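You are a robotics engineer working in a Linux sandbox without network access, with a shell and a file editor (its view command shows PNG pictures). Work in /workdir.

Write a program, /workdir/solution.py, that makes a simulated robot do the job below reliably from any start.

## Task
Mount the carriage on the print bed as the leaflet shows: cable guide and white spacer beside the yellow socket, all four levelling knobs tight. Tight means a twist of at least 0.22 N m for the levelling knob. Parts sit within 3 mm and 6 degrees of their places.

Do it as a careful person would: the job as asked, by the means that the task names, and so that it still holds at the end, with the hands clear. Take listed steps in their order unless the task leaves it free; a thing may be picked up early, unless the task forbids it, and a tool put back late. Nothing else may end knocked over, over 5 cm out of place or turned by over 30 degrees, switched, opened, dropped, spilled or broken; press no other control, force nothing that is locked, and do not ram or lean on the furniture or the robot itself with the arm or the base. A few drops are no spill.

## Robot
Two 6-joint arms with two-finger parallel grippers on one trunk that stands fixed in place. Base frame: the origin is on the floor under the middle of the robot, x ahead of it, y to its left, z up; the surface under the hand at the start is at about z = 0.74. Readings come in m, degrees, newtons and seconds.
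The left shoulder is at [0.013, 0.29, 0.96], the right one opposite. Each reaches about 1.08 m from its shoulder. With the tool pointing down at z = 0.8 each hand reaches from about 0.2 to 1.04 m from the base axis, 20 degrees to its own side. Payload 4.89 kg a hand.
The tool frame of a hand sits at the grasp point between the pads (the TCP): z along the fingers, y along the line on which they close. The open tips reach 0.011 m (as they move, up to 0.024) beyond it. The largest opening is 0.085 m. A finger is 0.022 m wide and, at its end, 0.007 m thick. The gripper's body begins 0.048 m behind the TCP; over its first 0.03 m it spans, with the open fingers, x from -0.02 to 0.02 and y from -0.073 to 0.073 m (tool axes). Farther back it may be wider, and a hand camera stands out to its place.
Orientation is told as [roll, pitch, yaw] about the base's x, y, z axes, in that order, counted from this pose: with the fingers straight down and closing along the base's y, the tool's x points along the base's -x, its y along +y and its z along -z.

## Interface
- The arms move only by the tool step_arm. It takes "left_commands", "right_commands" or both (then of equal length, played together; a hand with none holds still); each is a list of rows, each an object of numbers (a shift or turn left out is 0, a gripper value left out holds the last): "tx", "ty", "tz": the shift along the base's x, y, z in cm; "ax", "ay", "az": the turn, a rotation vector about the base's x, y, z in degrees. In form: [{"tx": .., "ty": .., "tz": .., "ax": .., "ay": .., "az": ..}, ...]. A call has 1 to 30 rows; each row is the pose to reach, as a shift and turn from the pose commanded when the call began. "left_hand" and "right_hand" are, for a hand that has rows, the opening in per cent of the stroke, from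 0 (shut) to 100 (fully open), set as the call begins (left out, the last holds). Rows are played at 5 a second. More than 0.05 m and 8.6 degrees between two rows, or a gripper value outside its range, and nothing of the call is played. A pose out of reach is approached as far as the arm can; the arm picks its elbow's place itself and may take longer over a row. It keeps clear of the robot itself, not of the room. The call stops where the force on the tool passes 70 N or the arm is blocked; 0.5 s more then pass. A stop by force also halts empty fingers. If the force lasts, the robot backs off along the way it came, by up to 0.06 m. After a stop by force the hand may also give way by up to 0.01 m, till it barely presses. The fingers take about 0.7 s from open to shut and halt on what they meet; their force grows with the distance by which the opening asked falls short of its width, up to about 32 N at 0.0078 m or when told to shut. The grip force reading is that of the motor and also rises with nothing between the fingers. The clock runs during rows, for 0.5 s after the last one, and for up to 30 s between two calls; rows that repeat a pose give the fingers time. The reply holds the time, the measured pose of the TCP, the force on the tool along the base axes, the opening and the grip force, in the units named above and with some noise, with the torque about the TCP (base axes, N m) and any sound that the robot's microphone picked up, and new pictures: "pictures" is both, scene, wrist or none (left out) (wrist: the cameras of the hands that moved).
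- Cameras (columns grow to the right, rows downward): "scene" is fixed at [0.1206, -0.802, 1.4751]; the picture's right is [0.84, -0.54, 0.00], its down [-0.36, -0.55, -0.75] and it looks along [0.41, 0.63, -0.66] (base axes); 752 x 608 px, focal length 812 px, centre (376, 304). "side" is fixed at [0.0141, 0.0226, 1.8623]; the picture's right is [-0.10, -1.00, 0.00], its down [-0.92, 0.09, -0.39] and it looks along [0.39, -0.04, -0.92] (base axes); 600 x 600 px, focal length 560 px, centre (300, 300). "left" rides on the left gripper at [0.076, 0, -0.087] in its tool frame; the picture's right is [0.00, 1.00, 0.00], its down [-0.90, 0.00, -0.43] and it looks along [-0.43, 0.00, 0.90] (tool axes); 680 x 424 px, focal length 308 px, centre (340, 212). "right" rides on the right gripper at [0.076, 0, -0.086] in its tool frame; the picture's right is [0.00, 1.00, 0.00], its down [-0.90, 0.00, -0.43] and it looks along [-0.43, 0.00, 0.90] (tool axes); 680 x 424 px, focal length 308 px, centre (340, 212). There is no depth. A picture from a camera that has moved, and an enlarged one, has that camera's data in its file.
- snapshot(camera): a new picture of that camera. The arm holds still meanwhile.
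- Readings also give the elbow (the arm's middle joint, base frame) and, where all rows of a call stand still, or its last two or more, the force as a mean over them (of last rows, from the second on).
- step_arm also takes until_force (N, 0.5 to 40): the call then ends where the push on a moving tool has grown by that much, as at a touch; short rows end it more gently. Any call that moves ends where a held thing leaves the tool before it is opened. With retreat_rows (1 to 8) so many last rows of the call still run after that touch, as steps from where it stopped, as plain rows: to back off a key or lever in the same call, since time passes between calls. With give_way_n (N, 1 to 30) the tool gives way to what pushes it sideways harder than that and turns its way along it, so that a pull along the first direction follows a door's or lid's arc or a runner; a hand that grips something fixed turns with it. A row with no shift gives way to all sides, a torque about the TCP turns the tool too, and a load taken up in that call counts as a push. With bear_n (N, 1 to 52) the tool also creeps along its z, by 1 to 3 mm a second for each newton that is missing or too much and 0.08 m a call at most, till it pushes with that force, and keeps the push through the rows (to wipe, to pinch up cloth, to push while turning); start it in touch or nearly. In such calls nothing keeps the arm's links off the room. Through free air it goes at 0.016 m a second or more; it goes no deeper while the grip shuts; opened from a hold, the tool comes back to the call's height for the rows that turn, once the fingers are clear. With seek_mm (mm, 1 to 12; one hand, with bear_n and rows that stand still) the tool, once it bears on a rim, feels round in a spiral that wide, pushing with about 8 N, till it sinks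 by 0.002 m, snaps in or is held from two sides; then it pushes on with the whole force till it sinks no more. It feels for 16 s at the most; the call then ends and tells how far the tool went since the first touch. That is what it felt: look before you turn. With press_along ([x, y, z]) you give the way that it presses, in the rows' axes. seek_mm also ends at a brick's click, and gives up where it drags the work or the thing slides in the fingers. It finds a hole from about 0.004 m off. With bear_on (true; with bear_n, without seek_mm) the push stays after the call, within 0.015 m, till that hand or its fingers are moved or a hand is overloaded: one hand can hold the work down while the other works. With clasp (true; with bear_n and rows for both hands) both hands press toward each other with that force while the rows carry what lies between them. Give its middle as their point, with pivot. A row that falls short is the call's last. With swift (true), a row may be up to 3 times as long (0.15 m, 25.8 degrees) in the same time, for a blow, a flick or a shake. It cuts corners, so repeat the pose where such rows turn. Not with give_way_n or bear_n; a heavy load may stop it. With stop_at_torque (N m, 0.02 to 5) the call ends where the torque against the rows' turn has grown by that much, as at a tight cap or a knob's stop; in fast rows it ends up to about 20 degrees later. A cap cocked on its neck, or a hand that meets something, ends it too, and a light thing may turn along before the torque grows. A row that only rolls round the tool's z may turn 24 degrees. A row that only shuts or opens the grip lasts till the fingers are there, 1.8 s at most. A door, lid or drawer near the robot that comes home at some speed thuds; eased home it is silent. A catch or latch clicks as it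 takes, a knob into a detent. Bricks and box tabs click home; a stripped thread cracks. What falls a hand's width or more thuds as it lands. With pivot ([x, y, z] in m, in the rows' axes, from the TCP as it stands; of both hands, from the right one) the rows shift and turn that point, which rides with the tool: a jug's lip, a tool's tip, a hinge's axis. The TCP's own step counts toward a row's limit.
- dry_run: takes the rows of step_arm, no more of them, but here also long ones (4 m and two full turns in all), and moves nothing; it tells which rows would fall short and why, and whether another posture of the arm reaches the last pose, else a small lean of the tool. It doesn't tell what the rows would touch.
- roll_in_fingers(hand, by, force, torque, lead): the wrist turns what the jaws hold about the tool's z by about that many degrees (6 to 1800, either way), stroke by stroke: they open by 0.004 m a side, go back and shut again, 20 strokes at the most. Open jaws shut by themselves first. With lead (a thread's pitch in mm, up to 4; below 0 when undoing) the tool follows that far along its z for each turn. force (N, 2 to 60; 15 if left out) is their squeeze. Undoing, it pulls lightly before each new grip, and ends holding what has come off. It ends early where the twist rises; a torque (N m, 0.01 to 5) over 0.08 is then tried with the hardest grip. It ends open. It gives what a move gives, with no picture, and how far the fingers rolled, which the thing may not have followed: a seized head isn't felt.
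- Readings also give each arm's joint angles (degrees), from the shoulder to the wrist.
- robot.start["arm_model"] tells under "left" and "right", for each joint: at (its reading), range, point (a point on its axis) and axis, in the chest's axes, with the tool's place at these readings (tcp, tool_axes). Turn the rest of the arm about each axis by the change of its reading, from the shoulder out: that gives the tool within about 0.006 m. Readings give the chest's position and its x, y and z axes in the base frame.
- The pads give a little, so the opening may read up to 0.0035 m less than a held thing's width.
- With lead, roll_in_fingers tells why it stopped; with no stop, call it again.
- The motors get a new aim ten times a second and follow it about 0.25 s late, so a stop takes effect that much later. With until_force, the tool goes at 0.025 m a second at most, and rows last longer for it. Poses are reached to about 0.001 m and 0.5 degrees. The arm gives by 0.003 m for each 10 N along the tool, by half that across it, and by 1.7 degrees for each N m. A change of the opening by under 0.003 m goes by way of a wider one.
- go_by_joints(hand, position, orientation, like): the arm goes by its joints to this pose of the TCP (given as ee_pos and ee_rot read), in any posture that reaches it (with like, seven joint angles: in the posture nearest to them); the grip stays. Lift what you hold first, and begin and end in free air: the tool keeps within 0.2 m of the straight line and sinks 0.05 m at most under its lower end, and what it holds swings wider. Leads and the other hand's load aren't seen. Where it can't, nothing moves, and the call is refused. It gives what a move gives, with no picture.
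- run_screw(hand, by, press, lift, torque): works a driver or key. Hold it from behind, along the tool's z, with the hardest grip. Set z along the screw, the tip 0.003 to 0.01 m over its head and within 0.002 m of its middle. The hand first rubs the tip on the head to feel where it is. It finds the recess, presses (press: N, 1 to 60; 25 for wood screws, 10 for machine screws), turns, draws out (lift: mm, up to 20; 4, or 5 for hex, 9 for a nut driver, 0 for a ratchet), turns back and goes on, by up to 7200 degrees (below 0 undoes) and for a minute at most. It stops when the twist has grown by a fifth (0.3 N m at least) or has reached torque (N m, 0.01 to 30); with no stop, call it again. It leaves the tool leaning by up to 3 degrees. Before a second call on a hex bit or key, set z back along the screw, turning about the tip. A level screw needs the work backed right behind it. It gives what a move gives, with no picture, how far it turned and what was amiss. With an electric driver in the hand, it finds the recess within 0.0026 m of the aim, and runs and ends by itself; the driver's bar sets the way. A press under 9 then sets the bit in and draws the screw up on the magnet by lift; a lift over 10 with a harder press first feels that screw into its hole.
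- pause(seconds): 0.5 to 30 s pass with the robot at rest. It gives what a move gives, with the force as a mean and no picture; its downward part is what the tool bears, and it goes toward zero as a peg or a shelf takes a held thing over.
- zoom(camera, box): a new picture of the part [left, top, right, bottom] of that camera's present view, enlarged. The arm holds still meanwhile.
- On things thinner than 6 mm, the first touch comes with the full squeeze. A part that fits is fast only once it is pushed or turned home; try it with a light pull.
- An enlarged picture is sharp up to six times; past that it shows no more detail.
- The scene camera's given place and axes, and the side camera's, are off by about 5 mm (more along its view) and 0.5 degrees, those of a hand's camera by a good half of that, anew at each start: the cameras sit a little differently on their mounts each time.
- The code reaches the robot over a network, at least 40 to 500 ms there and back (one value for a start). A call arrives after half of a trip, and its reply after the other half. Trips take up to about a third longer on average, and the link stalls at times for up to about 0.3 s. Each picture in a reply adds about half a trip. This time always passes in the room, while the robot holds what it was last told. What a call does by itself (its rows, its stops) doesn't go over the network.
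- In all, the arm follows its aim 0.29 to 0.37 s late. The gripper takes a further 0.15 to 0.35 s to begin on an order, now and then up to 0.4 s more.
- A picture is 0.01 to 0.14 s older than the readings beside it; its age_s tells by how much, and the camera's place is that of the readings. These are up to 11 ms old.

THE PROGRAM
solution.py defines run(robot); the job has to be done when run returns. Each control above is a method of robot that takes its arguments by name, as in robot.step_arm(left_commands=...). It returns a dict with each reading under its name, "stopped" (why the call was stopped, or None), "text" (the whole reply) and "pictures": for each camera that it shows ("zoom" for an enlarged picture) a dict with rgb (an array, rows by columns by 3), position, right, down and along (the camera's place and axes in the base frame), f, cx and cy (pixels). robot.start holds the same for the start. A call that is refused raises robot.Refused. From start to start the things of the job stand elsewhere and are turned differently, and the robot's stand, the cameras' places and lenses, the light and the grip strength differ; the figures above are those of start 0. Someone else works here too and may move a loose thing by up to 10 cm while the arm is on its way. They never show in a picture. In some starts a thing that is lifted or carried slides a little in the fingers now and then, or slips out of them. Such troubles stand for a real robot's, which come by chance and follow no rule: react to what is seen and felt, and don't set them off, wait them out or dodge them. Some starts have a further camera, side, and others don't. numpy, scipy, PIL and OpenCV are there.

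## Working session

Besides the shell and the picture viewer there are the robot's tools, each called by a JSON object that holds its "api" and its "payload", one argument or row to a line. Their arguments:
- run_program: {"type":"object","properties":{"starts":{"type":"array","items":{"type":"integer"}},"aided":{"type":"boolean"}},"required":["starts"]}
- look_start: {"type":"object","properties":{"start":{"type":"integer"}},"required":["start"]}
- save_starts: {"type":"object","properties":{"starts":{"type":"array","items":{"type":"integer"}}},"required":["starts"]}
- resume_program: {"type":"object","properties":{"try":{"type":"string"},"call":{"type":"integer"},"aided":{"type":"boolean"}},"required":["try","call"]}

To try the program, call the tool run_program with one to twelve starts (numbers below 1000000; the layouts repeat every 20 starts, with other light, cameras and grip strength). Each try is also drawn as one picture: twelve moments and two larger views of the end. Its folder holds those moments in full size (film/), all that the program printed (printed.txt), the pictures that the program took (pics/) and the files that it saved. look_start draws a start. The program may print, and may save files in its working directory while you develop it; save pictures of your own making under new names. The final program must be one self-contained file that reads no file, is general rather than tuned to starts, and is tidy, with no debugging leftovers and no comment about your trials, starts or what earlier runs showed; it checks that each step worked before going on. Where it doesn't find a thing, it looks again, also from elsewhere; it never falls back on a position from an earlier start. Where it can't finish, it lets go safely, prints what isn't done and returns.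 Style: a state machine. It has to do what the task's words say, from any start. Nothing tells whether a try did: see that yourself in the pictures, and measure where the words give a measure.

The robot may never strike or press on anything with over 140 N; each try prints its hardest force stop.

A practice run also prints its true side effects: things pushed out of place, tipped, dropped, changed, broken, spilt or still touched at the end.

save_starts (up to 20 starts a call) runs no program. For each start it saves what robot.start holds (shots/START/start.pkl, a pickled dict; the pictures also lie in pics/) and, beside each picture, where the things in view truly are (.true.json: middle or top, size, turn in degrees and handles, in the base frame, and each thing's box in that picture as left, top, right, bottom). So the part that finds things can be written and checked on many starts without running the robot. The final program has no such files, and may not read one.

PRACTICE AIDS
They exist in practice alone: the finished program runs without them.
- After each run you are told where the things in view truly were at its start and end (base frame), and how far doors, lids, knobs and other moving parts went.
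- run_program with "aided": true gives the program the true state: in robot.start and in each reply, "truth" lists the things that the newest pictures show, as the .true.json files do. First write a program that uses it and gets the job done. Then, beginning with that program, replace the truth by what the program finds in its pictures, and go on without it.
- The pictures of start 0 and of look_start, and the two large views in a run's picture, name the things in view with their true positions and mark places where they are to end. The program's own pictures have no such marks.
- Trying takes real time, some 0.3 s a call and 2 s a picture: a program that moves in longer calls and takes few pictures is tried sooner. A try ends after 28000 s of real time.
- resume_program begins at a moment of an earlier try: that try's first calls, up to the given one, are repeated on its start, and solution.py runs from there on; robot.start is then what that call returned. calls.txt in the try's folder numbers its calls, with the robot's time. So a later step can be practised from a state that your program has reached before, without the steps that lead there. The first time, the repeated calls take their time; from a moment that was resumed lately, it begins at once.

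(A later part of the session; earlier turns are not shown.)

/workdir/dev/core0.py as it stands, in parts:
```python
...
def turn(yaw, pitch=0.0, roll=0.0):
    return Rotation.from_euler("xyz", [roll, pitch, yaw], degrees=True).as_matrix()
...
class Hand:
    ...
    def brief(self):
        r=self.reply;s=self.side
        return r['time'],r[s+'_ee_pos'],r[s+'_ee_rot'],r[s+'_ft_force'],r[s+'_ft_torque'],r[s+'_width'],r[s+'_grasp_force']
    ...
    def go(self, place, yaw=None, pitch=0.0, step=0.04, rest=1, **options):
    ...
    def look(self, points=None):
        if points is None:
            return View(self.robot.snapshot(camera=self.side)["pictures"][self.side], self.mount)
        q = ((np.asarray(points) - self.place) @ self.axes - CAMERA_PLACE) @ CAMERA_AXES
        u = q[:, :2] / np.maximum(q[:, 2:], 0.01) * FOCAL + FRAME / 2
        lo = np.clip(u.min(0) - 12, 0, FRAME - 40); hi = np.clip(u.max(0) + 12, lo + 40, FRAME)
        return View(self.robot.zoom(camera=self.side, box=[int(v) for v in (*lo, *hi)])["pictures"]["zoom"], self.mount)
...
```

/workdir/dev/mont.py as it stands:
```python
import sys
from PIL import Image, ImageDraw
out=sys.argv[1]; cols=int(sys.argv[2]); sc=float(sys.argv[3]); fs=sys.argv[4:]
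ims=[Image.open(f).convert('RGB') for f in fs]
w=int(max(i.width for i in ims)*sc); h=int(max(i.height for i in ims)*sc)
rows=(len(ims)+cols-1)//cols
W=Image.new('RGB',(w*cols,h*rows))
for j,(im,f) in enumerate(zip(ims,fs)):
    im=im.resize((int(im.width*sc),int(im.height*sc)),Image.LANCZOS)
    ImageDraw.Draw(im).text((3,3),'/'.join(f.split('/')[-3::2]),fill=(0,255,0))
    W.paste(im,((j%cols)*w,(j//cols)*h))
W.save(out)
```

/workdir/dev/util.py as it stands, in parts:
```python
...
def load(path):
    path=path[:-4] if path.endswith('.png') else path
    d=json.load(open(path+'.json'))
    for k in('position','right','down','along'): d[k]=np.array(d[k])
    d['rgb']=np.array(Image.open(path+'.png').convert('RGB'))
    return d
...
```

{"api": "resume_program", "payload": {
  "try": "007_start0",
  "call": 182,
  "aided": true
}}

```text
start 0: the program ran to its end; ended at 370 s after 58 calls; force stops 0; side effects: bed knob3 is still touched; picture: runs/010_start0/film.png
truly, at the start (base frame, m): heated print bed middle [0.417, 0.076, 0.761], turned -89.0 degrees; cable guide middle [0.487, -0.343, 0.751], turned -97.0 degrees; short spacer middle [0.436, -0.369, 0.751], turned -72.0 degrees; tall spacer middle [0.535, -0.167, 0.753], turned -80.0 degrees; tall spacer middle [0.483, -0.278, 0.753], turned -42.0 degrees; tall spacer middle [0.364, -0.367, 0.753], turned 87.0 degrees; bed carriage middle [0.439, 0.365, 0.755], turned -93.0 degrees; levelling knob middle [0.389, -0.159, 0.751], turned -21.0 degrees; levelling knob middle [0.341, -0.219, 0.751], turned -60.0 degrees; levelling knob middle [0.465, -0.188, 0.751], turned 70.0 degrees; levelling knob middle [0.429, -0.261, 0.751], turned -97.0 degrees; print bed leaflet middle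 [0.69, -0.039, 0.873], turned -94.0 degrees; print bed fittings tray middle [0.424, -0.265, 0.746], turned -97.0 degrees; print bed parts tray middle [0.439, 0.365, 0.746], turned -93.0 degrees
truly, at the end (base frame, m): heated print bed middle [0.416, 0.078, 0.762], turned -95.0 degrees; cable guide middle [0.513, 0.152, 0.754], turned -92.0 degrees; short spacer middle [0.502, 0.152, 0.757], turned -72.0 degrees; tall spacer middle [0.489, -0.008, 0.756], turned -61.0 degrees; tall spacer middle [0.33, 0.005, 0.756], turned -46.0 degrees; tall spacer middle [0.289, 0.162, 0.747], turned 131.0 degrees; bed carriage middle [0.415, 0.077, 0.776], turned -95.0 degrees; levelling knob middle [0.389, -0.161, 0.751], turned -22.0 degrees; levelling knob middle [0.34, -0.22, 0.751], turned -61.0 degrees; levelling knob middle [0.465, -0.191, 0.751], turned 70.0 degrees; levelling knob middle [0.33, 0.005, 0.776], turned 140.0 degrees; print bed fittings tray middle [0.423, -0.267, 0.746], turned -97.0 degrees; print bed leaflet middle [0.69, -0.039, 0.873], turned -94.0 degrees; print bed parts tray middle [0.439, 0.365, 0.746], turned -93.0 degrees
7], 0.0389, 31.2)
7 (341.7, [0.3373, -0.0054, 0.7929], [-0.1, 0.2, 53.5], [-4.5, -1.7, -0.2], [-0.36, -0.19, 0.3], 0.0389, 30.9)
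    truth [[0.417, 0.075, 0.761, -90.0, 0], [0.337, -0.005, 0.776, -171.0, 0]]
8 (343.4, [0.3377, -0.0056, 0.7928], [0.1, 0.2, 47.7], [-1.3, 2.0, -0.5], [-0.17, -0.25, 0.57], 0.0389, 31.1)
9 (344.9, [0.3374, -0.0052, 0.7926], [-0.3, 0.2, 41.7], [-0.9, 0.3, 0.5], [0.62, 0.27, 0.35], 0.0389, 31.1)
10 (346.4, [0.3376, -0.0053, 0.7925], [-0.2, 0.3, 36.0], [0.2, 0.8, -0.2], [-0.23, 0.11, 0.4], 0.0389, 31.5)
11 (347.9, [0.3375, -0.0052, 0.7923], [-0.1, 0.2, 30.0], [0.6, 1.1, -0.1], [-0.5, -0.11, 0.56], 0.0389, 31.2)
    truth [[0.418, 0.075, 0.761, -90.0, 0], [0.338, -0.005, 0.776, 167.0, 0]]
12 (349.6, [0.3376, -0.0053, 0.7923], [-0.1, 0.2, 24.0], [-5.2, -1.7, 4.4], [-0.57, 0.03, 0.58], 0.0389, 30.8)
13 (351.1, [0.3372, -0.0046, 0.7921], [-0.2, 0.2, 18.2], [-3.6, -1.1, 0.1], [0.7, 0.12, 0.5], 0.0394, 31.5)
14 (352.6, [0.3377, -0.005, 0.792], [-0.3, -0.1, 12.2], [-3.3, -0.4, -0.2], [0.15, 0.18, 0.4], 0.0394, 31.9)
15 (354.1, [0.3377, -0.0047, 0.7919], [-0.1, 0.0, 6.1], [-0.8, 3.1, -0.7], [-0.11, 0.01, 0.52], 0.0396, 31.5)
    truth [[0.418, 0.075, 0.762, -91.0, 0], [0.337, -0.005, 0.776, 152.0, 0]]
16 (355.8, [0.3378, -0.0049, 0.7919], [-0.2, 0.1, -0.1], [1.4, 2.2, -0.6], [0.03, 0.08, 0.36], 0.0399, 32.0)
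17 (357.3, [0.3375, -0.0045, 0.792], [-0.1, 0.2, -6.5], [0.9, 1.6, -0.9], [0.07, -0.05, 0.37], 0.0394, 31.2)
18 (358.9, [0.3376, -0.0048, 0.792], [-0.4, 0.2, -12.3], [-1.5, -3.6, 2.7], [0.21, 0.1, 0.18], 0.039, 31.0)
19 (360.4, [0.3375, -0.0051, 0.792], [-0.2, 0.3, -17.6], [-1.5, 1.8, 0.5], [0.29, -0.29, 0.64], 0.039, 31.6)
    truth [[0.416, 0.074, 0.761, -91.0, 0], [0.334, -0.004, 0.776, 150.0, 0]]
20 (362.0, [0.337, -0.0049, 0.7919], [-0.1, 0.4, -23.8], [-2.3, -0.1, -0.2], [-0.02, 0.17, 0.61], 0.039, 31.5)
21 (363.5, [0.3371, -0.005, 0.7919], [-0.2, 0.0, -29.7], [-2.4, 0.6, -0.5], [0.28, -0.14, 0.47], 0.0395, 31.4)
22 (365.2, [0.3373, -0.0053, 0.7918], [-0.2, 0.0, -36.2], [-4.5, -1.6, -0.3], [0.22, -0.23, 0.34], 0.0399, 31.2)
23 (366.7, [0.3366, -0.005, 0.7918], [-0.2, 0.0, -42.3], [-2.2, -1.7, -0.3], [0.0, -0.01, 0.41], 0.0395, 31.5)
    truth [[0.415, 0.076, 0.762, -94.0, 0], [0.33, 0.001, 0.776, 142.0, 0]]
24 (368.4, [0.3369, -0.0053, 0.7919], [-0.4, -0.1, -48.5], [-6.7, -6.5, 7.1], [-0.12, 0.22, 0.39], 0.0394, 31.1)
25 (369.9, [0.3372, -0.0046, 0.7919], [-0.4, 0.0, -54.2], [-3.3, -1.6, -1.0], [-0.07, 0.04, 0.28], 0.0379, 30.4)
```

```bash
cd /workdir; cat runs/010_start0/printed.txt | cut -c1-220
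```

```text
   >> ['2.52 times; it has an f, cx and cy of its own']
(242.4, [0.3379, -0.0046, 0.798], [-0.1, 0.1, 0.2], [1.0, -0.6, 1.1], [0.22, -0.1, 0.0], 0.0391, 30.8)
0 fwd (249.9, [0.3379, -0.0046, 0.7975], [-0.3, 0.3, -118.6], [0.0, 0.0, -0.1], [-0.01, -0.01, 0.03], 0.0391, 15.0)
0 back (254.0, [0.3378, -0.0049, 0.7976], [-0.3, 0.0, 120.6], [-0.6, 0.0, -0.3], [0.0, -0.01, 0.01], 0.0499, 0.0)
    truth [[0.417, 0.076, 0.761, -90.0, 0], [0.338, -0.005, 0.781, 22.0, 0]]
1 fwd (258.3, [0.3377, -0.0042, 0.7973], [-0.3, 0.2, -118.4], [0.6, -0.3, -0.9], [-0.01, -0.02, 0.04], 0.0396, 15.5)
1 back (262.4, [0.3379, -0.0042, 0.7975], [-0.4, 0.1, 120.5], [0.7, 0.1, 0.8], [-0.02, 0.03, 0.01], 0.0495, 0.1)
2 fwd (266.5, [0.3376, -0.0054, 0.7969], [-0.3, 0.1, -118.8], [2.7, -2.2, -0.4], [0.03, -0.01, 0.04], 0.0398, 15.4)
2 back (270.6, [0.3375, -0.0047, 0.7962], [-0.3, 0.2, 120.4], [0.1, 0.1, -0.9], [-0.01, -0.04, 0.01], 0.0501, 0.1)
3 fwd (274.8, [0.3378, -0.0052, 0.7958], [-0.4, 0.0, -118.8], [-1.7, -3.5, 1.3], [0.0, 0.0, 0.04], 0.0397, 14.8)
3 back (278.9, [0.3377, -0.0045, 0.7959], [-0.5, 0.1, 120.5], [-0.2, 0.5, -0.6], [0.0, 0.01, -0.02], 0.0499, 0.1)
    truth [[0.417, 0.076, 0.761, -89.0, 0], [0.338, -0.005, 0.779, 25.0, 0]]
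4 fwd (283.4, [0.3377, -0.0055, 0.7953], [-0.4, -0.1, -118.9], [0.2, -3.9, 1.1], [0.04, -0.01, 0.04], 0.0396, 15.5)
4 back (287.6, [0.3377, -0.0047, 0.7954], [-0.3, 0.0, 120.4], [0.5, -0.4, -0.6], [-0.01, -0.04, -0.01], 0.05, 0.0)
5 fwd (291.8, [0.3378, -0.005, 0.795], [-0.4, 0.0, -118.8], [1.4, -3.7, 0.4], [0.01, 0.02, 0.02], 0.0395, 15.4)
5 back (296.3, [0.3376, -0.0044, 0.795], [-0.3, 0.0, 120.5], [-0.2, -0.3, -1.0], [0.01, 0.01, -0.01], 0.0503, 0.0)
6 fwd (300.5, [0.3377, -0.0053, 0.7944], [-0.3, 0.0, -118.6], [0.0, -2.5, 0.5], [-0.03, 0.01, 0.01], 0.0397, 15.4)
6 back (304.6, [0.3376, -0.0045, 0.7944], [-0.4, 0.1, 120.4], [1.1, 0.0, 0.6], [0.0, -0.01, 0.01], 0.05, 0.0)
    truth [[0.417, 0.076, 0.761, -89.0, 0], [0.338, -0.005, 0.778, 26.0, 0]]
7 fwd (308.9, [0.3376, -0.0053, 0.7942], [-0.3, -0.2, -118.7], [2.4, -3.7, 0.7], [-0.07, -0.04, 0.03], 0.0402, 15.5)
7 back (313.4, [0.3377, -0.0047, 0.7937], [-0.3, 0.2, 120.6], [0.0, -0.1, 0.7], [-0.01, 0.03, -0.02], 0.0499, 0.0)
8 fwd (317.7, [0.3376, -0.0051, 0.7932], [-0.3, 0.1, -118.6], [-1.8, -3.0, 0.2], [0.04, 0.02, 0.04], 0.0401, 15.2)
8 back (321.8, [0.3377, -0.0051, 0.7932], [-0.4, 0.1, 120.6], [0.0, -0.5, -0.8], [0.01, 0.01, -0.03], 0.0499, 0.1)
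   >> ['stopped in row 8 (right hand): the torque grew by the amount asked; the commanded pose is now the measured one']
9 fwd (324.6, [0.3377, -0.0051, 0.7932], [-0.4, 0.1, 88.4], [-0.9, 0.0, 0.1], [0.0, -0.02, -0.06], 0.0401, 16.1)
    truth [[0.417, 0.076, 0.761, -89.0, 0], [0.338, -0.005, 0.776, -124.0, 0]]
back (327.2, [0.3377, -0.0052, 0.793], [-0.4, 0.1, 101.1], [0.6, -0.1, 0.3], [0.0, 0.02, 0.01], 0.0501, 0.0)
shut (329.3, [0.3375, -0.0053, 0.7931], [-0.3, 0.1, 101.1], [-0.3, -0.3, 0.0], [0.08, 0.02, 0.0], 0.0386, 31.7)
0 (330.9, [0.3374, -0.0053, 0.7931], [-0.3, 0.2, 95.4], [0.9, -0.6, 1.1], [-0.04, 0.14, 0.0], 0.0386, 31.5)
1 (332.4, [0.3374, -0.0053, 0.7931], [-0.3, 0.2, 89.2], [-2.1, 0.3, -0.1], [0.06, 0.1, 0.05], 0.0386, 31.6)
2 (333.9, [0.3373, -0.0052, 0.7931], [-0.2, 0.2, 83.2], [-2.2, 1.1, 2.2], [-0.12, -0.33, 0.19], 0.0386, 31.3)
3 (335.4, [0.3371, -0.0052, 0.7933], [-0.1, 0.2, 77.6], [-4.0, 1.2, 1.1], [-0.09, -0.36, 0.25], 0.0386, 31.4)
    truth [[0.417, 0.076, 0.761, -90.0, 0], [0.337, -0.005, 0.776, -147.0, 0]]
4 (337.1, [0.3371, -0.0052, 0.7932], [0.0, 0.2, 71.3], [-2.4, 3.8, 0.7], [0.11, 0.44, 0.17], 0.0389, 30.8)
5 (338.6, [0.3371, -0.0053, 0.7931], [0.0, 0.1, 65.6], [-2.2, 1.1, 0.2], [0.22, 0.69, 0.1], 0.0389, 30.6)
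6 (340.1, [0.337, -0.0052, 0.7931], [-0.1, 0.2, 59.4], [-2.4, 1.0, 0.9], [-0.19, 0.06, 0.37], 0.0389, 31.2)
7 (341.7, [0.3373, -0.0054, 0.7929], [-0.1, 0.2, 53.5], [-4.5, -1.7, -0.2], [-0.36, -0.19, 0.3], 0.0389, 30.9)
    truth [[0.417, 0.075, 0.761, -90.0, 0], [0.337, -0.005, 0.776, -171.0, 0]]
8 (343.4, [0.3377, -0.0056, 0.7928], [0.1, 0.2, 47.7], [-1.3, 2.0, -0.5], [-0.17, -0.25, 0.57], 0.0389, 31.1)
9 (344.9, [0.3374, -0.0052, 0.7926], [-0.3, 0.2, 41.7], [-0.9, 0.3, 0.5], [0.62, 0.27, 0.35], 0.0389, 31.1)
10 (346.4, [0.3376, -0.0053, 0.7925], [-0.2, 0.3, 36.0], [0.2, 0.8, -0.2], [-0.23, 0.11, 0.4], 0.0389, 31.5)
11 (347.9, [0.3375, -0.0052, 0.7923], [-0.1, 0.2, 30.0], [0.6, 1.1, -0.1], [-0.5, -0.11, 0.56], 0.0389, 31.2)
    truth [[0.418, 0.075, 0.761, -90.0, 0], [0.338, -0.005, 0.776, 167.0, 0]]
12 (349.6, [0.3376, -0.0053, 0.7923], [-0.1, 0.2, 24.0], [-5.2, -1.7, 4.4], [-0.57, 0.03, 0.58], 0.0389, 30.8)
13 (351.1, [0.3372, -0.0046, 0.7921], [-0.2, 0.2, 18.2], [-3.6, -1.1, 0.1], [0.7, 0.12, 0.5], 0.0394, 31.5)
14 (352.6, [0.3377, -0.005, 0.792], [-0.3, -0.1, 12.2], [-3.3, -0.4, -0.2], [0.15, 0.18, 0.4], 0.0394, 31.9)
15 (354.1, [0.3377, -0.0047, 0.7919], [-0.1, 0.0, 6.1], [-0.8, 3.1, -0.7], [-0.11, 0.01, 0.52], 0.0396, 31.5)
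    truth [[0.418, 0.075, 0.762, -91.0, 0], [0.337, -0.005, 0.776, 152.0, 0]]
16 (355.8, [0.3378, -0.0049, 0.7919], [-0.2, 0.1, -0.1], [1.4, 2.2, -0.6], [0.03, 0.08, 0.36], 0.0399, 32.0)
17 (357.3, [0.3375, -0.0045, 0.792], [-0.1, 0.2, -6.5], [0.9, 1.6, -0.9], [0.07, -0.05, 0.37], 0.0394, 31.2)
18 (358.9, [0.3376, -0.0048, 0.792], [-0.4, 0.2, -12.3], [-1.5, -3.6, 2.7], [0.21, 0.1, 0.18], 0.039, 31.0)
19 (360.4, [0.3375, -0.0051, 0.792], [-0.2, 0.3, -17.6], [-1.5, 1.8, 0.5], [0.29, -0.29, 0.64], 0.039, 31.6)
    truth [[0.416, 0.074, 0.761, -91.0, 0], [0.334, -0.004, 0.776, 150.0, 0]]
20 (362.0, [0.337, -0.0049, 0.7919], [-0.1, 0.4, -23.8], [-2.3, -0.1, -0.2], [-0.02, 0.17, 0.61], 0.039, 31.5)
21 (363.5, [0.3371, -0.005, 0.7919], [-0.2, 0.0, -29.7], [-2.4, 0.6, -0.5], [0.28, -0.14, 0.47], 0.0395, 31.4)
22 (365.2, [0.3373, -0.0053, 0.7918], [-0.2, 0.0, -36.2], [-4.5, -1.6, -0.3], [0.22, -0.23, 0.34], 0.0399, 31.2)
23 (366.7, [0.3366, -0.005, 0.7918], [-0.2, 0.0, -42.3], [-2.2, -1.7, -0.3], [0.0, -0.01, 0.41], 0.0395, 31.5)
    truth [[0.415, 0.076, 0.762, -94.0, 0], [0.33, 0.001, 0.776, 142.0, 0]]
24 (368.4, [0.3369, -0.0053, 0.7919], [-0.4, -0.1, -48.5], [-6.7, -6.5, 7.1], [-0.12, 0.22, 0.39], 0.0394, 31.1)
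25 (369.9, [0.3372, -0.0046, 0.7919], [-0.4, 0.0, -54.2], [-3.3, -1.6, -1.0], [-0.07, 0.04, 0.28], 0.0379, 30.4)
```

```bash
cd /workdir; ls shots/0/pics; python dev/mont.py /tmp/m.png 4 0.55 $(for i in $(seq 0 19); do echo shots/$i/pics/*_right.png; done)
```

```text
000_left.json
000_left.png
000_left.true.json
000_right.json
000_right.png
000_right.true.json
000_scene.json
000_scene.png
000_scene.true.json
000_side.json
000_side.png
000_side.true.json
```

View /tmp/m.png

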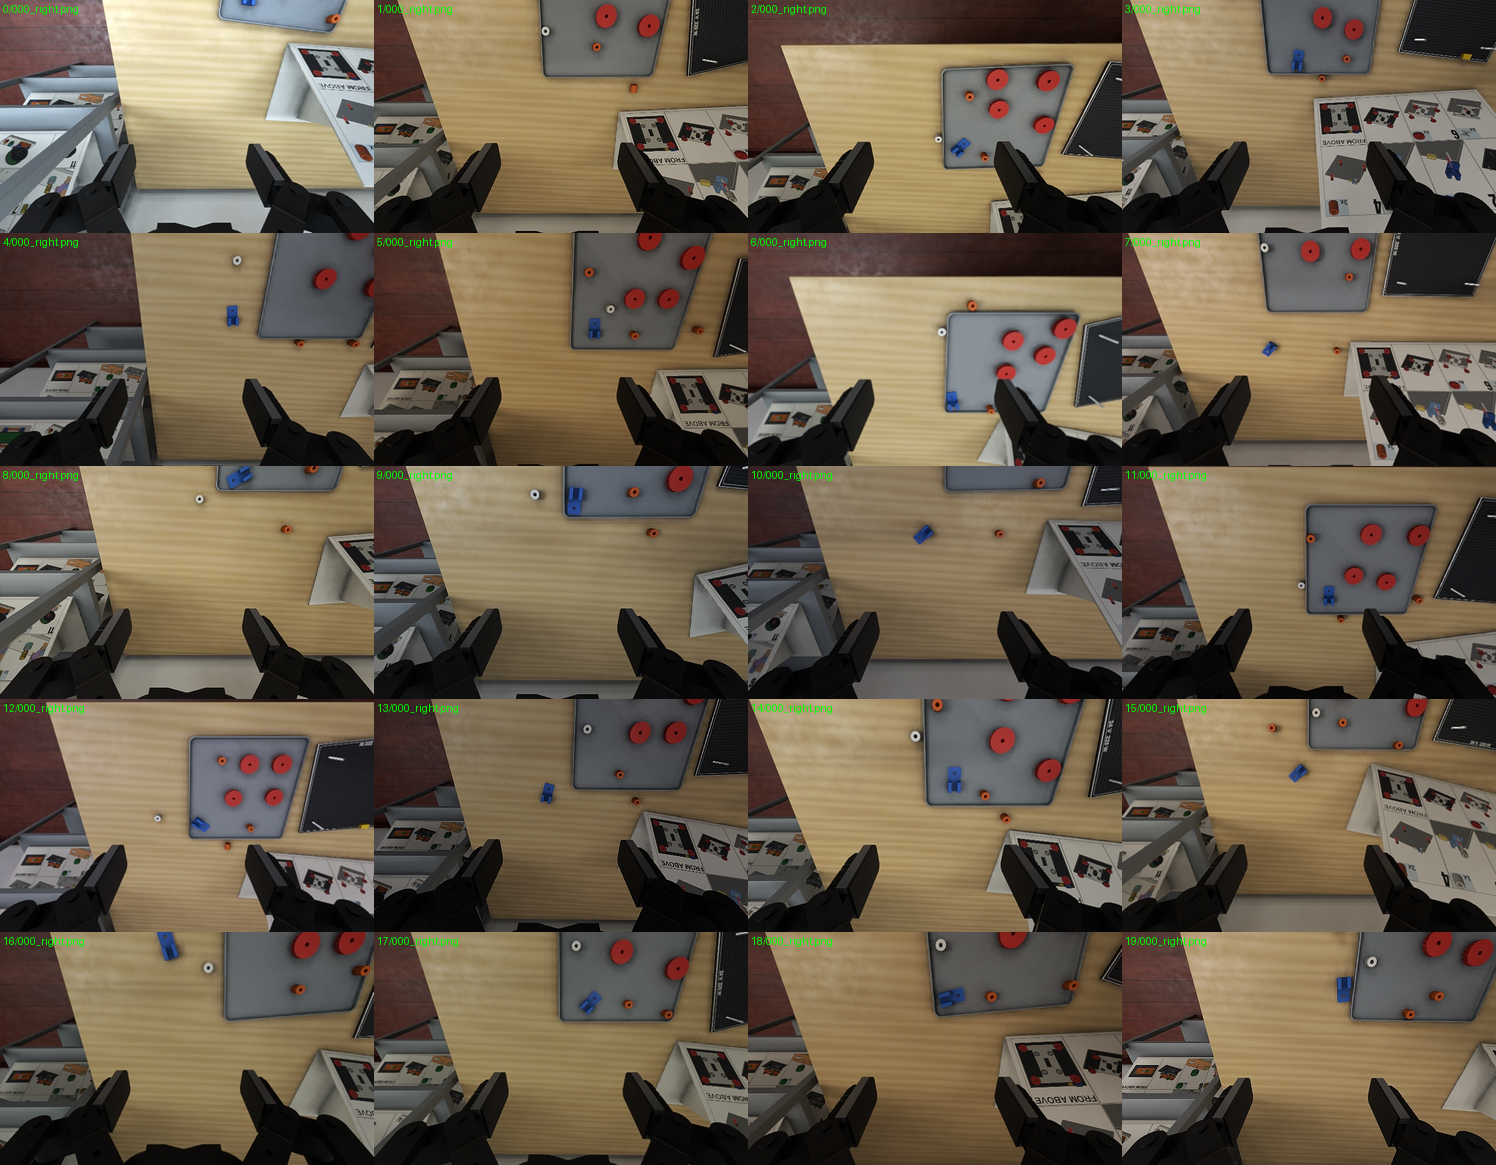

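```bash
cd /workdir; ls runs/003_start3/pics runs/004_start3/pics | grep png | tr '\n' ' '; python - <<'EOF'
import json,glob,numpy as np
for s in range(20):
    T={}
    for f in glob.glob(f'shots/{s}/pics/*.true.json'):
        d=json.load(open(f))
        d=d if isinstance(d,list) else d.get('things',d)
        for t in d: T[(t['name'],tuple(t['centre']))]=t
    T=list(T.values())
    b=[t for t in T if t['name']=='heated print bed'][0]
    a=np.radians(b['yaw']); R=np.array([[np.cos(a),-np.sin(a)],[np.sin(a),np.cos(a)]])
    st=np.array([(-.08,.08),(.08,.08),(.08,-.08),(-.08,-.08)])@R.T+b['centre'][:2]
    sh=np.array([0.013,-0.29])
    P=np.array([t['centre'][:2] for t in T if any(k in t['name'] for k in('spacer','knob','guide'))])
    d=np.linalg.norm(P-sh,axis=1)
    c=[t for t in T if t['name']=='bed carriage'][0]
    l=[t for t in T if t['name']=='print bed leaflet'][0]
    print(s,len(P),'bed',b['centre'][:2],b['yaw'],'studs %.2f..%.2f'%(np.linalg.norm(st-sh,axis=1).min(),np.linalg.norm(st-sh,axis=1).max()),'parts %.2f..%.2f'%(d.min(),d.max()),'carr %.2f'%np.linalg.norm(np.array(c['centre'][:2])-[0.013,0.29]),'leaf',np.round(np.array(l['centre'][:2])-b['centre'][:2],2),l['yaw'])
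EOF
python - <<'EOF'
import pickle
d=pickle.load(open('/workdir/shots/0/start.pkl','rb'))
print(d.keys()); import pprint; pprint.pprint(d['arm_model']['right'],width=200)
EOF
```

```text
000_left.png 000_right.png 000_scene.png 000_side.png 001_left.png 002_right.png 003_side.png 005_zoom.png 006_zoom.png 007_zoom.png 008_zoom.png 009_zoom.png 010_zoom.png 011_zoom.png 012_zoom.png 013_zoom.png 014_left.png 016_left.png 017_zoom.png 021_right.png 022_zoom.png 024_right.png 026_right.png 027_right.png 028_zoom.png 000_left.png 000_right.png 000_scene.png 000_side.png 004_right.png 005_right.png 006_right.png 008_right.png 009_right.png 011_right.png 012_right.png 014_right.png 015_right.png 017_right.png 020_right.png 021_zoom.png 022_right.png 024_zoom.png 025_right.png 027_zoom.png 029_right.png 030_zoom.png 031_right.png 032_zoom.png 034_right.png 035_zoom.png 036_right.png 037_zoom.png 038_right.png 039_zoom.png 041_right.png 042_zoom.png 043_right.png 045_zoom.png 046_right.png 047_zoom.png 048_right.png 050_zoom.png 051_left.png 052_left.png 054_left.png 055_left.png 057_right.png 058_right.png 059_right.png 061_right.png 0 9 bed [0.417, 0.076] -89.0 studs 0.43..0.66 parts 0.34..0.54 carr 0.43 leaf [ 0.27 -0.12] -94.0
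1 9 bed [0.412, 0.05] 14.0 studs 0.42..0.63 parts 0.34..0.58 carr 0.42 leaf [ 0.31 -0.01] -87.0
dict_keys(['stopped', 'text', 'time', 'left_ee_pos', 'left_ee_rot', 'left_ft_force', 'left_ft_torque', 'left_width', 'left_grasp_force', 'left_joint angles', 'left_elbow', 'right_ee_pos', 'right_ee_rot', 'right_ft_force', 'right_ft_torque', 'right_width', 'right_grasp_force', 'right_joint angles', 'right_elbow', 'chest position', 'chest axes', 'pictures', 'arm_model'])
{'at': [-17.57, 11.7, 0.0, 89.14, 100.87, 89.97, -17.54],
 'axis': [[0.0, 0.0, 1.0], [0.3019, 0.9534, 0.0], [0.0, 0.0, 0.0], [0.3019, 0.9534, 0.0], [-0.3019, -0.9534, 0.0], [-0.9534, 0.3019, -0.0004], [0.0006, 0.0003, -1.0]],
 'point': [[0.06, -0.42, 0.0], [0.1017, -0.2884, 0.0], [0.1017, -0.2884, 0.0], [0.1443, -0.4393, 0.4162], [0.5113, -0.5556, 0.3424], [0.5497, -0.4345, 0.3424], [0.6451, -0.4646, 0.2425]],
 'range': [[-170.0, 170.0], [-95.0, 112.0], [0.0, 0.0], [2.0, 164.0], [-66.0, 273.0], [-170.0, 170.0], [-175.0, 175.0]],
 'slides': [False, False, False, False, False, False, False],
 'tcp': [0.6451, -0.4646, 0.1004],
 'tool_axes': [[-1.0, 0.0005, -0.0006], [0.0005, 1.0, 0.0003], [0.0006, 0.0003, -1.0]]}Traceback (most recent call last):
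  File "<stdin>", line 16, in <module>
IndexError: list index out of range
```

```bash
cd /workdir; cat > dev/truth.py <<'EOF'
import json,glob,numpy as np,pickle
def things(s):
    T={}
    for f in glob.glob(f'/workdir/shots/{s}/pics/*.true.json'):
        d=json.load(open(f))
        d=d if isinstance(d,list) else d.get('things',d)
        for t in d: T[(t['name'],tuple(t['centre']))]=t
    return list(T.values())
EOF
python - <<'EOF'
import sys; sys.path.insert(0,'dev')
from truth import *
for s in range(20):
    T=things(s)
    S=pickle.load(open(f'shots/{s}/start.pkl','rb'))
    b=[t for t in T if t['name']=='heated print bed'][0]
    a=np.radians(b['yaw']); R=np.array([[np.cos(a),-np.sin(a)],[np.sin(a),np.cos(a)]])
    st=np.array([(-.08,.08),(.08,.08),(.08,-.08),(-.08,-.08)])@R.T+b['centre'][:2]
    sh=np.array(S['arm_model']['right']['point'][0][:2])
    P=np.array([t['centre'][:2] for t in T if any(k in t['name'] for k in('spacer','knob','guide'))])
    d=np.linalg.norm(P-sh,axis=1)
    c=[t for t in T if t['name']=='bed carriage']
    l=[t for t in T if t['name']=='print bed leaflet'][0]
    print(s,len(P),S['chest position'],sh,'bed',b['centre'][:2],b['yaw'],'studs %.2f..%.2f'%(np.linalg.norm(st-sh,axis=1).min(),np.linalg.norm(st-sh,axis=1).max()),'parts %.2f..%.2f'%(d.min(),d.max()),'carr',c and c[0]['centre'][:2],'leaf',np.round(np.array(l['centre'][:2])-b['centre'][:2],2),l['yaw'],S['left_ee_pos'],S['right_ee_pos'])
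EOF
P=runs/003_start3/pics; python dev/mont.py /tmp/m.png 3 0.75 $P/00[5-9]_zoom.png $P/01[0-3]_zoom.png
```

```text
0 9 [0.0002, -0.0001, 0.9601] [ 0.06 -0.42] bed [0.417, 0.076] -89.0 studs 0.50..0.72 parts 0.31..0.54 carr [0.439, 0.365] leaf [ 0.27 -0.12] -94.0 [0.6233, 0.0743, 1.0168] [0.6453, -0.4643, 1.0604]
1 9 [-0.0001, -0.0001, 0.96] [ 0.06 -0.42] bed [0.412, 0.05] 14.0 studs 0.47..0.70 parts 0.29..0.58 carr [0.428, 0.378] leaf [ 0.31 -0.01] -87.0 [0.5535, 0.0877, 1.0258] [0.5342, -0.321, 1.0495]Traceback (most recent call last):
  File "<stdin>", line 13, in <module>
IndexError: list index out of range
```

View /tmp/m.png

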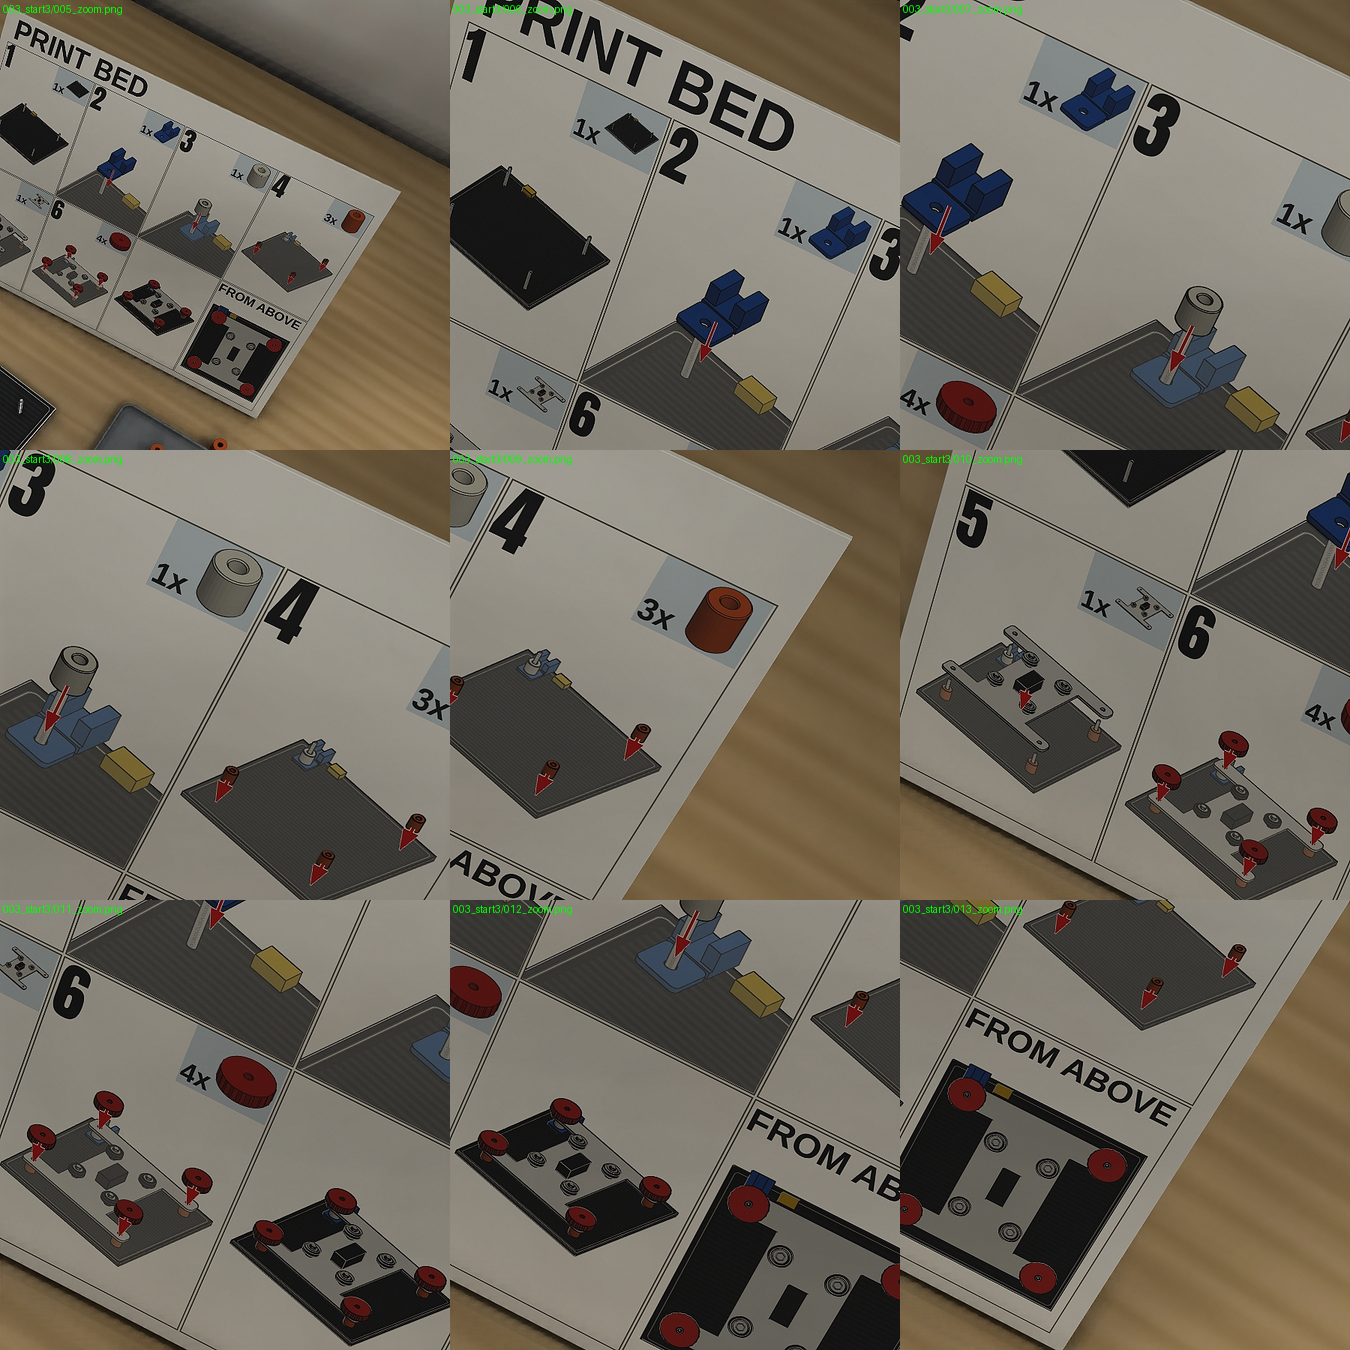

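```bash
cd /workdir; python - <<'EOF'
import sys; sys.path.insert(0,'dev')
from truth import *
for s in range(20):
    T=things(s)
    S=pickle.load(open(f'shots/{s}/start.pkl','rb'))
    b=[t for t in T if t['name']=='heated print bed'][0]
    a=np.radians(b['yaw']); R=np.array([[np.cos(a),-np.sin(a)],[np.sin(a),np.cos(a)]])
    st=np.array([(-.08,.08),(.08,.08),(.08,-.08),(-.08,-.08)])@R.T+b['centre'][:2]
    sh=np.array(S['arm_model']['right']['point'][0][:2])
    P=np.array([t['centre'][:2] for t in T if any(k in t['name'] for k in('spacer','knob','guide'))])
    d=np.linalg.norm(P-sh,axis=1)
    c=[t for t in T if t['name']=='bed carriage']
    l=[t for t in T if 'leaflet' in t['name']]
    print(s,len(P),'bed',b['centre'][:2],b['yaw'],'studs %.2f..%.2f'%(np.linalg.norm(st-sh,axis=1).min(),np.linalg.norm(st-sh,axis=1).max()),'parts %.2f..%.2f'%(d.min(),d.max()),'carr',c and c[0]['centre'][:2],'leaf',[(np.round(np.array(l['centre'][:2])-b['centre'][:2],2),l['yaw']) for l in l],S['left_ee_pos'],S['right_ee_pos'])
print(set(t['name'] for s in range(20) for t in things(s)))
import pprint; pprint.pprint(S['arm_model']['left'],width=200)
EOF
```

```text
0 9 bed [0.417, 0.076] -89.0 studs 0.50..0.72 parts 0.31..0.54 carr [0.439, 0.365] leaf [(array([ 0.27, -0.12]), -94.0)] [0.6233, 0.0743, 1.0168] [0.6453, -0.4643, 1.0604]
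1 9 bed [0.412, 0.05] 14.0 studs 0.47..0.70 parts 0.29..0.58 carr [0.428, 0.378] leaf [(array([ 0.31, -0.01]), -87.0)] [0.5535, 0.0877, 1.0258] [0.5342, -0.321, 1.0495]
2 9 bed [0.635, 0.073] -95.0 studs 0.64..0.87 parts 0.52..0.80 carr [0.653, 0.379] leaf [] [0.5429, 0.1387, 1.0089] [0.543, -0.3559, 0.993]
3 9 bed [0.397, 0.171] -96.0 studs 0.58..0.79 parts 0.27..0.57 carr [0.419, 0.481] leaf [(array([ 0.3, -0.1]), -87.0)] [0.5691, 0.2995, 1.0022] [0.5367, -0.162, 1.0821]
4 9 bed [0.411, -0.06] -89.0 studs 0.39..0.62 parts 0.18..0.49 carr [0.342, 0.25] leaf [(array([0.25, 0.12]), -88.0)] [0.4678, -0.0783, 1.0614] [0.4208, -0.6319, 1.0425]
5 9 bed [0.634, 0.014] -80.0 studs 0.61..0.83 parts 0.47..0.69 carr [0.63, 0.313] leaf [(array([ 0.26, -0.01]), -89.0)] [0.6483, 0.1677, 1.0051] [0.6388, -0.4601, 1.0263]
6 9 bed [0.65, 0.042] -75.0 studs 0.65..0.86 parts 0.48..0.74 carr [0.664, 0.39] leaf [] [0.5276, 0.1895, 1.0069] [0.5495, -0.3867, 0.9782]
7 9 bed [0.398, 0.083] -1.0 studs 0.50..0.72 parts 0.31..0.66 carr [0.43, 0.428] leaf [(array([0.33, 0.03]), -90.0)] [0.5321, 0.1764, 1.029] [0.5214, -0.2057, 1.0849]
8 9 bed [0.389, 0.133] -88.0 studs 0.53..0.75 parts 0.33..0.65 carr [0.394, 0.453] leaf [(array([0.33, 0.09]), -85.0)] [0.644, 0.2159, 0.9774] [0.6441, -0.321, 1.0576]
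9 9 bed [0.394, 0.135] -95.0 studs 0.54..0.76 parts 0.37..0.61 carr [0.389, 0.412] leaf [(array([0.31, 0.13]), -76.0)] [0.6157, 0.1899, 1.0057] [0.594, -0.2669, 1.0072]
10 9 bed [0.392, 0.066] 92.0 studs 0.48..0.70 parts 0.19..0.54 carr [0.367, 0.382] leaf [(array([0.24, 0.04]), -91.0)] [0.5234, 0.2008, 1.0493] [0.5711, -0.356, 1.0641]
11 9 bed [0.654, 0.067] -95.0 studs 0.65..0.88 parts 0.55..0.77 carr [0.633, 0.341] leaf [(array([ 0.31, -0.01]), -80.0)] [0.6274, 0.133, 1.0615] [0.624, -0.3565, 1.0041]
12 9 bed [0.61, 0.081] -84.0 studs 0.63..0.86 parts 0.51..0.74 carr [0.639, 0.359] leaf [(array([ 0.3 , -0.01]), -96.0)] [0.6243, 0.1555, 1.0724] [0.5691, -0.3176, 1.0461]
13 9 bed [0.348, 0.019] -87.0 studs 0.41..0.64 parts 0.21..0.51 carr [0.362, 0.34] leaf [(array([ 0.33, -0.01]), -100.0)] [0.5517, 0.098, 1.076] [0.4546, -0.3857, 1.041]
14 9 bed [0.4, -0.003] 12.0 studs 0.43..0.65 parts 0.32..0.54 carr [0.415, 0.293] leaf [(array([ 0.33, -0.03]), -98.0)] [0.554, 0.0849, 1.0403] [0.491, -0.3889, 0.9804]
15 9 bed [0.382, 0.1] 82.0 studs 0.51..0.72 parts 0.34..0.53 carr [0.363, 0.421] leaf [(array([ 0.28, -0.07]), -103.0)] [0.547, 0.1222, 1.0207] [0.5432, -0.3113, 1.0829]
16 9 bed [0.648, 0.092] -88.0 studs 0.67..0.89 parts 0.45..0.68 carr [0.589, 0.368] leaf [(array([0.26, 0.03]), -98.0)] [0.5583, 0.2578, 1.0455] [0.7049, -0.3651, 0.9796]
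17 9 bed [0.439, 0.058] 17.0 studs 0.50..0.72 parts 0.23..0.55 carr [0.416, 0.343] leaf [(array([0.28, 0.06]), -96.0)] [0.5379, 0.1578, 1.0701] [0.5134, -0.3552, 1.0252]
18 9 bed [0.369, 0.004] -106.0 studs 0.42..0.63 parts 0.27..0.46 carr [0.355, 0.308] leaf [(array([ 0.27, -0.07]), -87.0)] [0.5597, 0.0289, 1.0363] [0.505, -0.4211, 0.9754]
19 9 bed [0.362, 0.028] -91.0 studs 0.43..0.65 parts 0.27..0.44 carr [0.39, 0.308] leaf [(array([0.3 , 0.07]), -96.0)] [0.555, 0.0788, 1.0348] [0.4758, -0.4719, 0.9916]
{'bed carriage', 'print bed leaflet', 'print bed parts tray', 'short spacer', 'cable guide', 'print bed fittings tray', 'levelling knob', 'tall spacer', 'heated print bed'}
{'at': [21.72, 14.41, 0.0, 89.58, 103.98, 89.99, 21.75],
 'axis': [[0.0, 0.0, -1.0], [0.3701, 0.929, 0.0], [0.0, 0.0, 0.0], [0.3701, 0.929, 0.0], [-0.3701, -0.929, 0.0], [0.929, -0.3701, 0.0], [0.0001, 0.0002, 1.0]],
 'point': [[0.06, 0.42, 0.0], [0.0089, 0.2918, 0.0], [0.0089, 0.2918, 0.0], [0.1557, 0.3743, 0.4116], [0.509, 0.2336, 0.3169], [0.462, 0.1156, 0.3169], [0.5549, 0.0785, 0.2169]],
 'range': [[-170.0, 170.0], [-95.0, 112.0], [0.0, 0.0], [2.0, 164.0], [-66.0, 273.0], [-170.0, 170.0], [-175.0, 175.0]],
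 'slides': [False, False, False, False, False, False, False],
 'tcp': [0.5549, 0.0785, 0.0748],
 'tool_axes': [[-1.0, -0.0004, 0.0001], [-0.0004, 1.0, -0.0002], [-0.0001, -0.0002, -1.0]]}
```

```bash
cd /workdir; python - <<'EOF'
import sys; sys.path.insert(0,'dev')
from truth import *
for s in range(20):
    T=things(s)
    tr=[t for t in T if 'fittings' in t['name']][0]
    a=np.radians(tr['yaw']); R=np.array([[np.cos(a),-np.sin(a)],[np.sin(a),np.cos(a)]])
    out=[]
    for t in T:
        if any(k in t['name'] for k in('spacer','knob','guide')):
            d=np.linalg.norm(np.array(t['centre'][:2])-[0.06,-0.42])
            if d<0.30: out.append((t['name'],t['centre'],round(d,3)))
    print(s,out)
    print('    tray',tr['centre'][:2],tr['yaw'],' '.join('%s(%d,%d)%s'%(t['name'].split()[0][:2]+t['name'].split()[1][0],*((np.array(t['centre'][:2])-tr['centre'][:2])@R*1000),'' if not t['tilt'] else 'T%d'%t['tilt']) for t in T if any(k in t['name'] for k in('spacer','knob','guide'))))
EOF
```

```text
0 []
    tray [0.424, -0.265] -97.0 cag(69,72) shs(101,24) tas(-110,98) tas(5,60) tas(108,-47) lek(-100,-47) lek(-35,-87) lek(-81,31) lek(-4,4)
1 [('cable guide', [0.351, -0.446, 0.747], np.float64(0.292))]
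    tray [0.421, -0.237] -90.0 cag(209,-70) shs(112,30) tas(-87,150)T90 tas(9,60) tas(137,-45) lek(-74,-70) lek(25,-68) lek(-91,22) lek(-4,5)
2 []
    tray [0.648, -0.214] -88.0 cag(82,58) shs(135,31) tas(-113,152) tas(25,85) tas(70,-69) lek(-78,-94) lek(18,-100) lek(-93,2) lek(8,-38)
3 [('short spacer', [0.299, -0.302, 0.747], np.float64(0.267))]
    tray [0.421, -0.137] -90.0 cag(49,91) shs(164,-122) tas(-64,88) tas(-7,134) tas(194,-48) lek(-102,-91) lek(18,-101) lek(-74,27) lek(-5,5)
4 [('short spacer', [0.328, -0.532, 0.747], np.float64(0.29)), ('tall spacer', [0.235, -0.402, 0.749], np.float64(0.176)), ('levelling knob', [0.275, -0.314, 0.751], np.float64(0.24))]
    tray [0.371, -0.337] -90.0 cag(189,69) shs(195,-43) tas(-112,137) tas(19,136) tas(64,-136) lek(-90,-65) lek(-23,-95) lek(-102,7) lek(11,-9)
5 []
    tray [0.613, -0.311] -90.0 cag(71,72) shs(41,26) tas(-165,74) tas(-19,84) tas(93,-44) lek(-99,-68) lek(-11,-100) lek(-75,6) lek(-5,5)
6 []
    tray [0.671, -0.237] -90.0 cag(106,85) shs(135,-88) tas(-58,69) tas(13,110) tas(81,-138) lek(-97,-95) lek(-4,-70) lek(-76,-37) lek(-4,5)
7 []
    tray [0.421, -0.187] -90.0 cag(130,229) shs(111,-14) tas(-71,43) tas(-56,231) tas(53,-101) lek(-91,-73) lek(-5,-70) lek(-90,-11) lek(16,-7)
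8 []
    tray [0.421, -0.137] -90.0 cag(78,100) shs(157,140) tas(-60,86) tas(-41,201) tas(79,-97) lek(-83,-89) lek(-5,-70) lek(-28,-6) lek(33,12)
9 []
    tray [0.421, -0.137] -90.0 cag(102,96) shs(176,85) tas(-51,152) tas(1,82) tas(110,-28) lek(-60,-99) lek(-5,-70) lek(-75,62) lek(11,-8)
10 [('tall spacer', [0.249, -0.424, 0.749], np.float64(0.189))]
    tray [0.352, -0.216] -89.0 cag(174,211) shs(21,60) tas(-64,112) tas(0,211) tas(206,-106) lek(-75,-69) lek(-5,-69) lek(-74,5) lek(-20,0)
11 []
    tray [0.671, -0.237] -90.0 cag(70,71) shs(135,42) tas(-143,81) tas(37,139) tas(113,-63) lek(-99,-68) lek(-4,-70) lek(-54,32) lek(19,17)
12 []
    tray [0.621, -0.187] -90.0 cag(93,82) shs(202,61) tas(-32,87) tas(16,150)T90 tas(54,-77) lek(-75,-69) lek(-5,-69) lek(-75,5) lek(19,7)
13 [('tall spacer', [0.218, -0.285, 0.749], np.float64(0.208)), ('levelling knob', [0.3, -0.253, 0.751], np.float64(0.292))]
    tray [0.371, -0.237] -90.0 cag(182,135) shs(99,-1) tas(-28,152) tas(22,87) tas(47,-153) lek(-94,-61) lek(16,-71) lek(-74,5) lek(-4,5)
14 []
    tray [0.421, -0.287] -90.0 cag(70,72) shs(138,-2) tas(-38,151) tas(12,100) tas(102,-44) lek(-97,-66) lek(-5,-70) lek(-94,54) lek(-5,5)
15 []
    tray [0.371, -0.187] -90.0 cag(149,181) shs(106,51) tas(-79,113) tas(49,70) tas(203,81) lek(-95,-99) lek(-5,-70) lek(-100,37) lek(53,7)
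16 []
    tray [0.59, -0.176] -85.0 cag(218,-17) shs(152,24) tas(-109,52) tas(-6,73) tas(138,-98) lek(-74,-51) lek(-5,-69) lek(-74,5) lek(-4,4)
17 [('tall spacer', [0.285, -0.36, 0.749], np.float64(0.233))]
    tray [0.423, -0.24] -90.0 cag(57,83) shs(92,-19) tas(-105,106) tas(-18,85) tas(119,-138) lek(-74,-101) lek(-5,-70) lek(-101,18) lek(8,-10)
18 [('tall spacer', [0.348, -0.392, 0.753], np.float64(0.289)), ('levelling knob', [0.3, -0.242, 0.751], np.float64(0.299)), ('levelling knob', [0.307, -0.311, 0.751], np.float64(0.27))]
    tray [0.377, -0.31] -84.0 cag(90,89) shs(103,9) tas(-112,90) tas(23,95) tas(78,-37) lek(-75,-69) lek(-6,-69) lek(-100,-8) lek(-5,4)
19 [('tall spacer', [0.334, -0.426, 0.749], np.float64(0.274)), ('levelling knob', [0.298, -0.26, 0.751], np.float64(0.287))]
    tray [0.368, -0.266] -91.0 cag(140,68) shs(100,21) tas(-30,74) tas(12,109) tas(160,-31) lek(-75,-90) lek(-4,-70) lek(-75,4) lek(-2,-8)
```

```bash
cd /workdir; cat dev/core0.py > solution.py; cat >> solution.py <<'EOF'
np.set_printoptions(precision=4,suppress=True,linewidth=200)
def run(robot):
    R=Hand(robot,'right'); L=Hand(robot,'left')
    def dry(h,p,yaw=0,pitch=0):
        s=(np.array(p)-h.place)*100; t=Rotation.from_matrix(turn(yaw,pitch)@turn(h.yaw,h.pitch,h.roll).T).as_rotvec(degrees=True)
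        r=robot.dry_run(**{h.side+'_commands':[dict(zip(('tx','ty','tz','ax','ay','az'),map(float,np.r_[s,t])))]})
        print(h.side,p,yaw,pitch,'|',r['text'].replace('\n',' / ')[:400],{k:v for k,v in r.items() if k not in('text',)} if p==(0.235,-0.402,0.768) else '')
    L.go([0.36,0.42,1.15])
    R.go([0.35,-0.4,0.9])
    for p in ((0.235,-0.402,0.768),(0.235,-0.402,0.82),(0.235,-0.402,0.88),(0.249,-0.424,0.768),(0.218,-0.285,0.768),(0.218,-0.285,0.85),(0.285,-0.36,0.768),(0.275,-0.314,0.768),(0.22,-0.42,0.768),(0.20,-0.2,0.768),(0.2,0,0.768),(0.2,0.15,0.768),(0.25,0.15,0.768),(0.25,0.25,0.768)):
        for yaw,pitch in((0,0),(0,10),(0,20),(-90,0),(90,0)):
            dry(R,p,yaw,pitch)
    for p in ((0.73,0.18,0.77),(0.73,0.18,0.85),(0.73,0.18,0.95),(0.76,0.2,0.8),(0.78,0.22,0.8),(0.8,0.24,0.8)): dry(R,p)
    R.go([0.26,-0.402,0.85]); print(R.brief(),R.reply['right_joint angles'])
    R.go([0.235,-0.402,0.85]); print(R.brief(),R.reply['right_joint angles']);R.look()
    R.go([0.235,-0.402,0.80]); print(R.brief(),R.reply['right_joint angles']);R.look()
    robot.snapshot(camera='scene')
EOF
```

```text
(no output)
```

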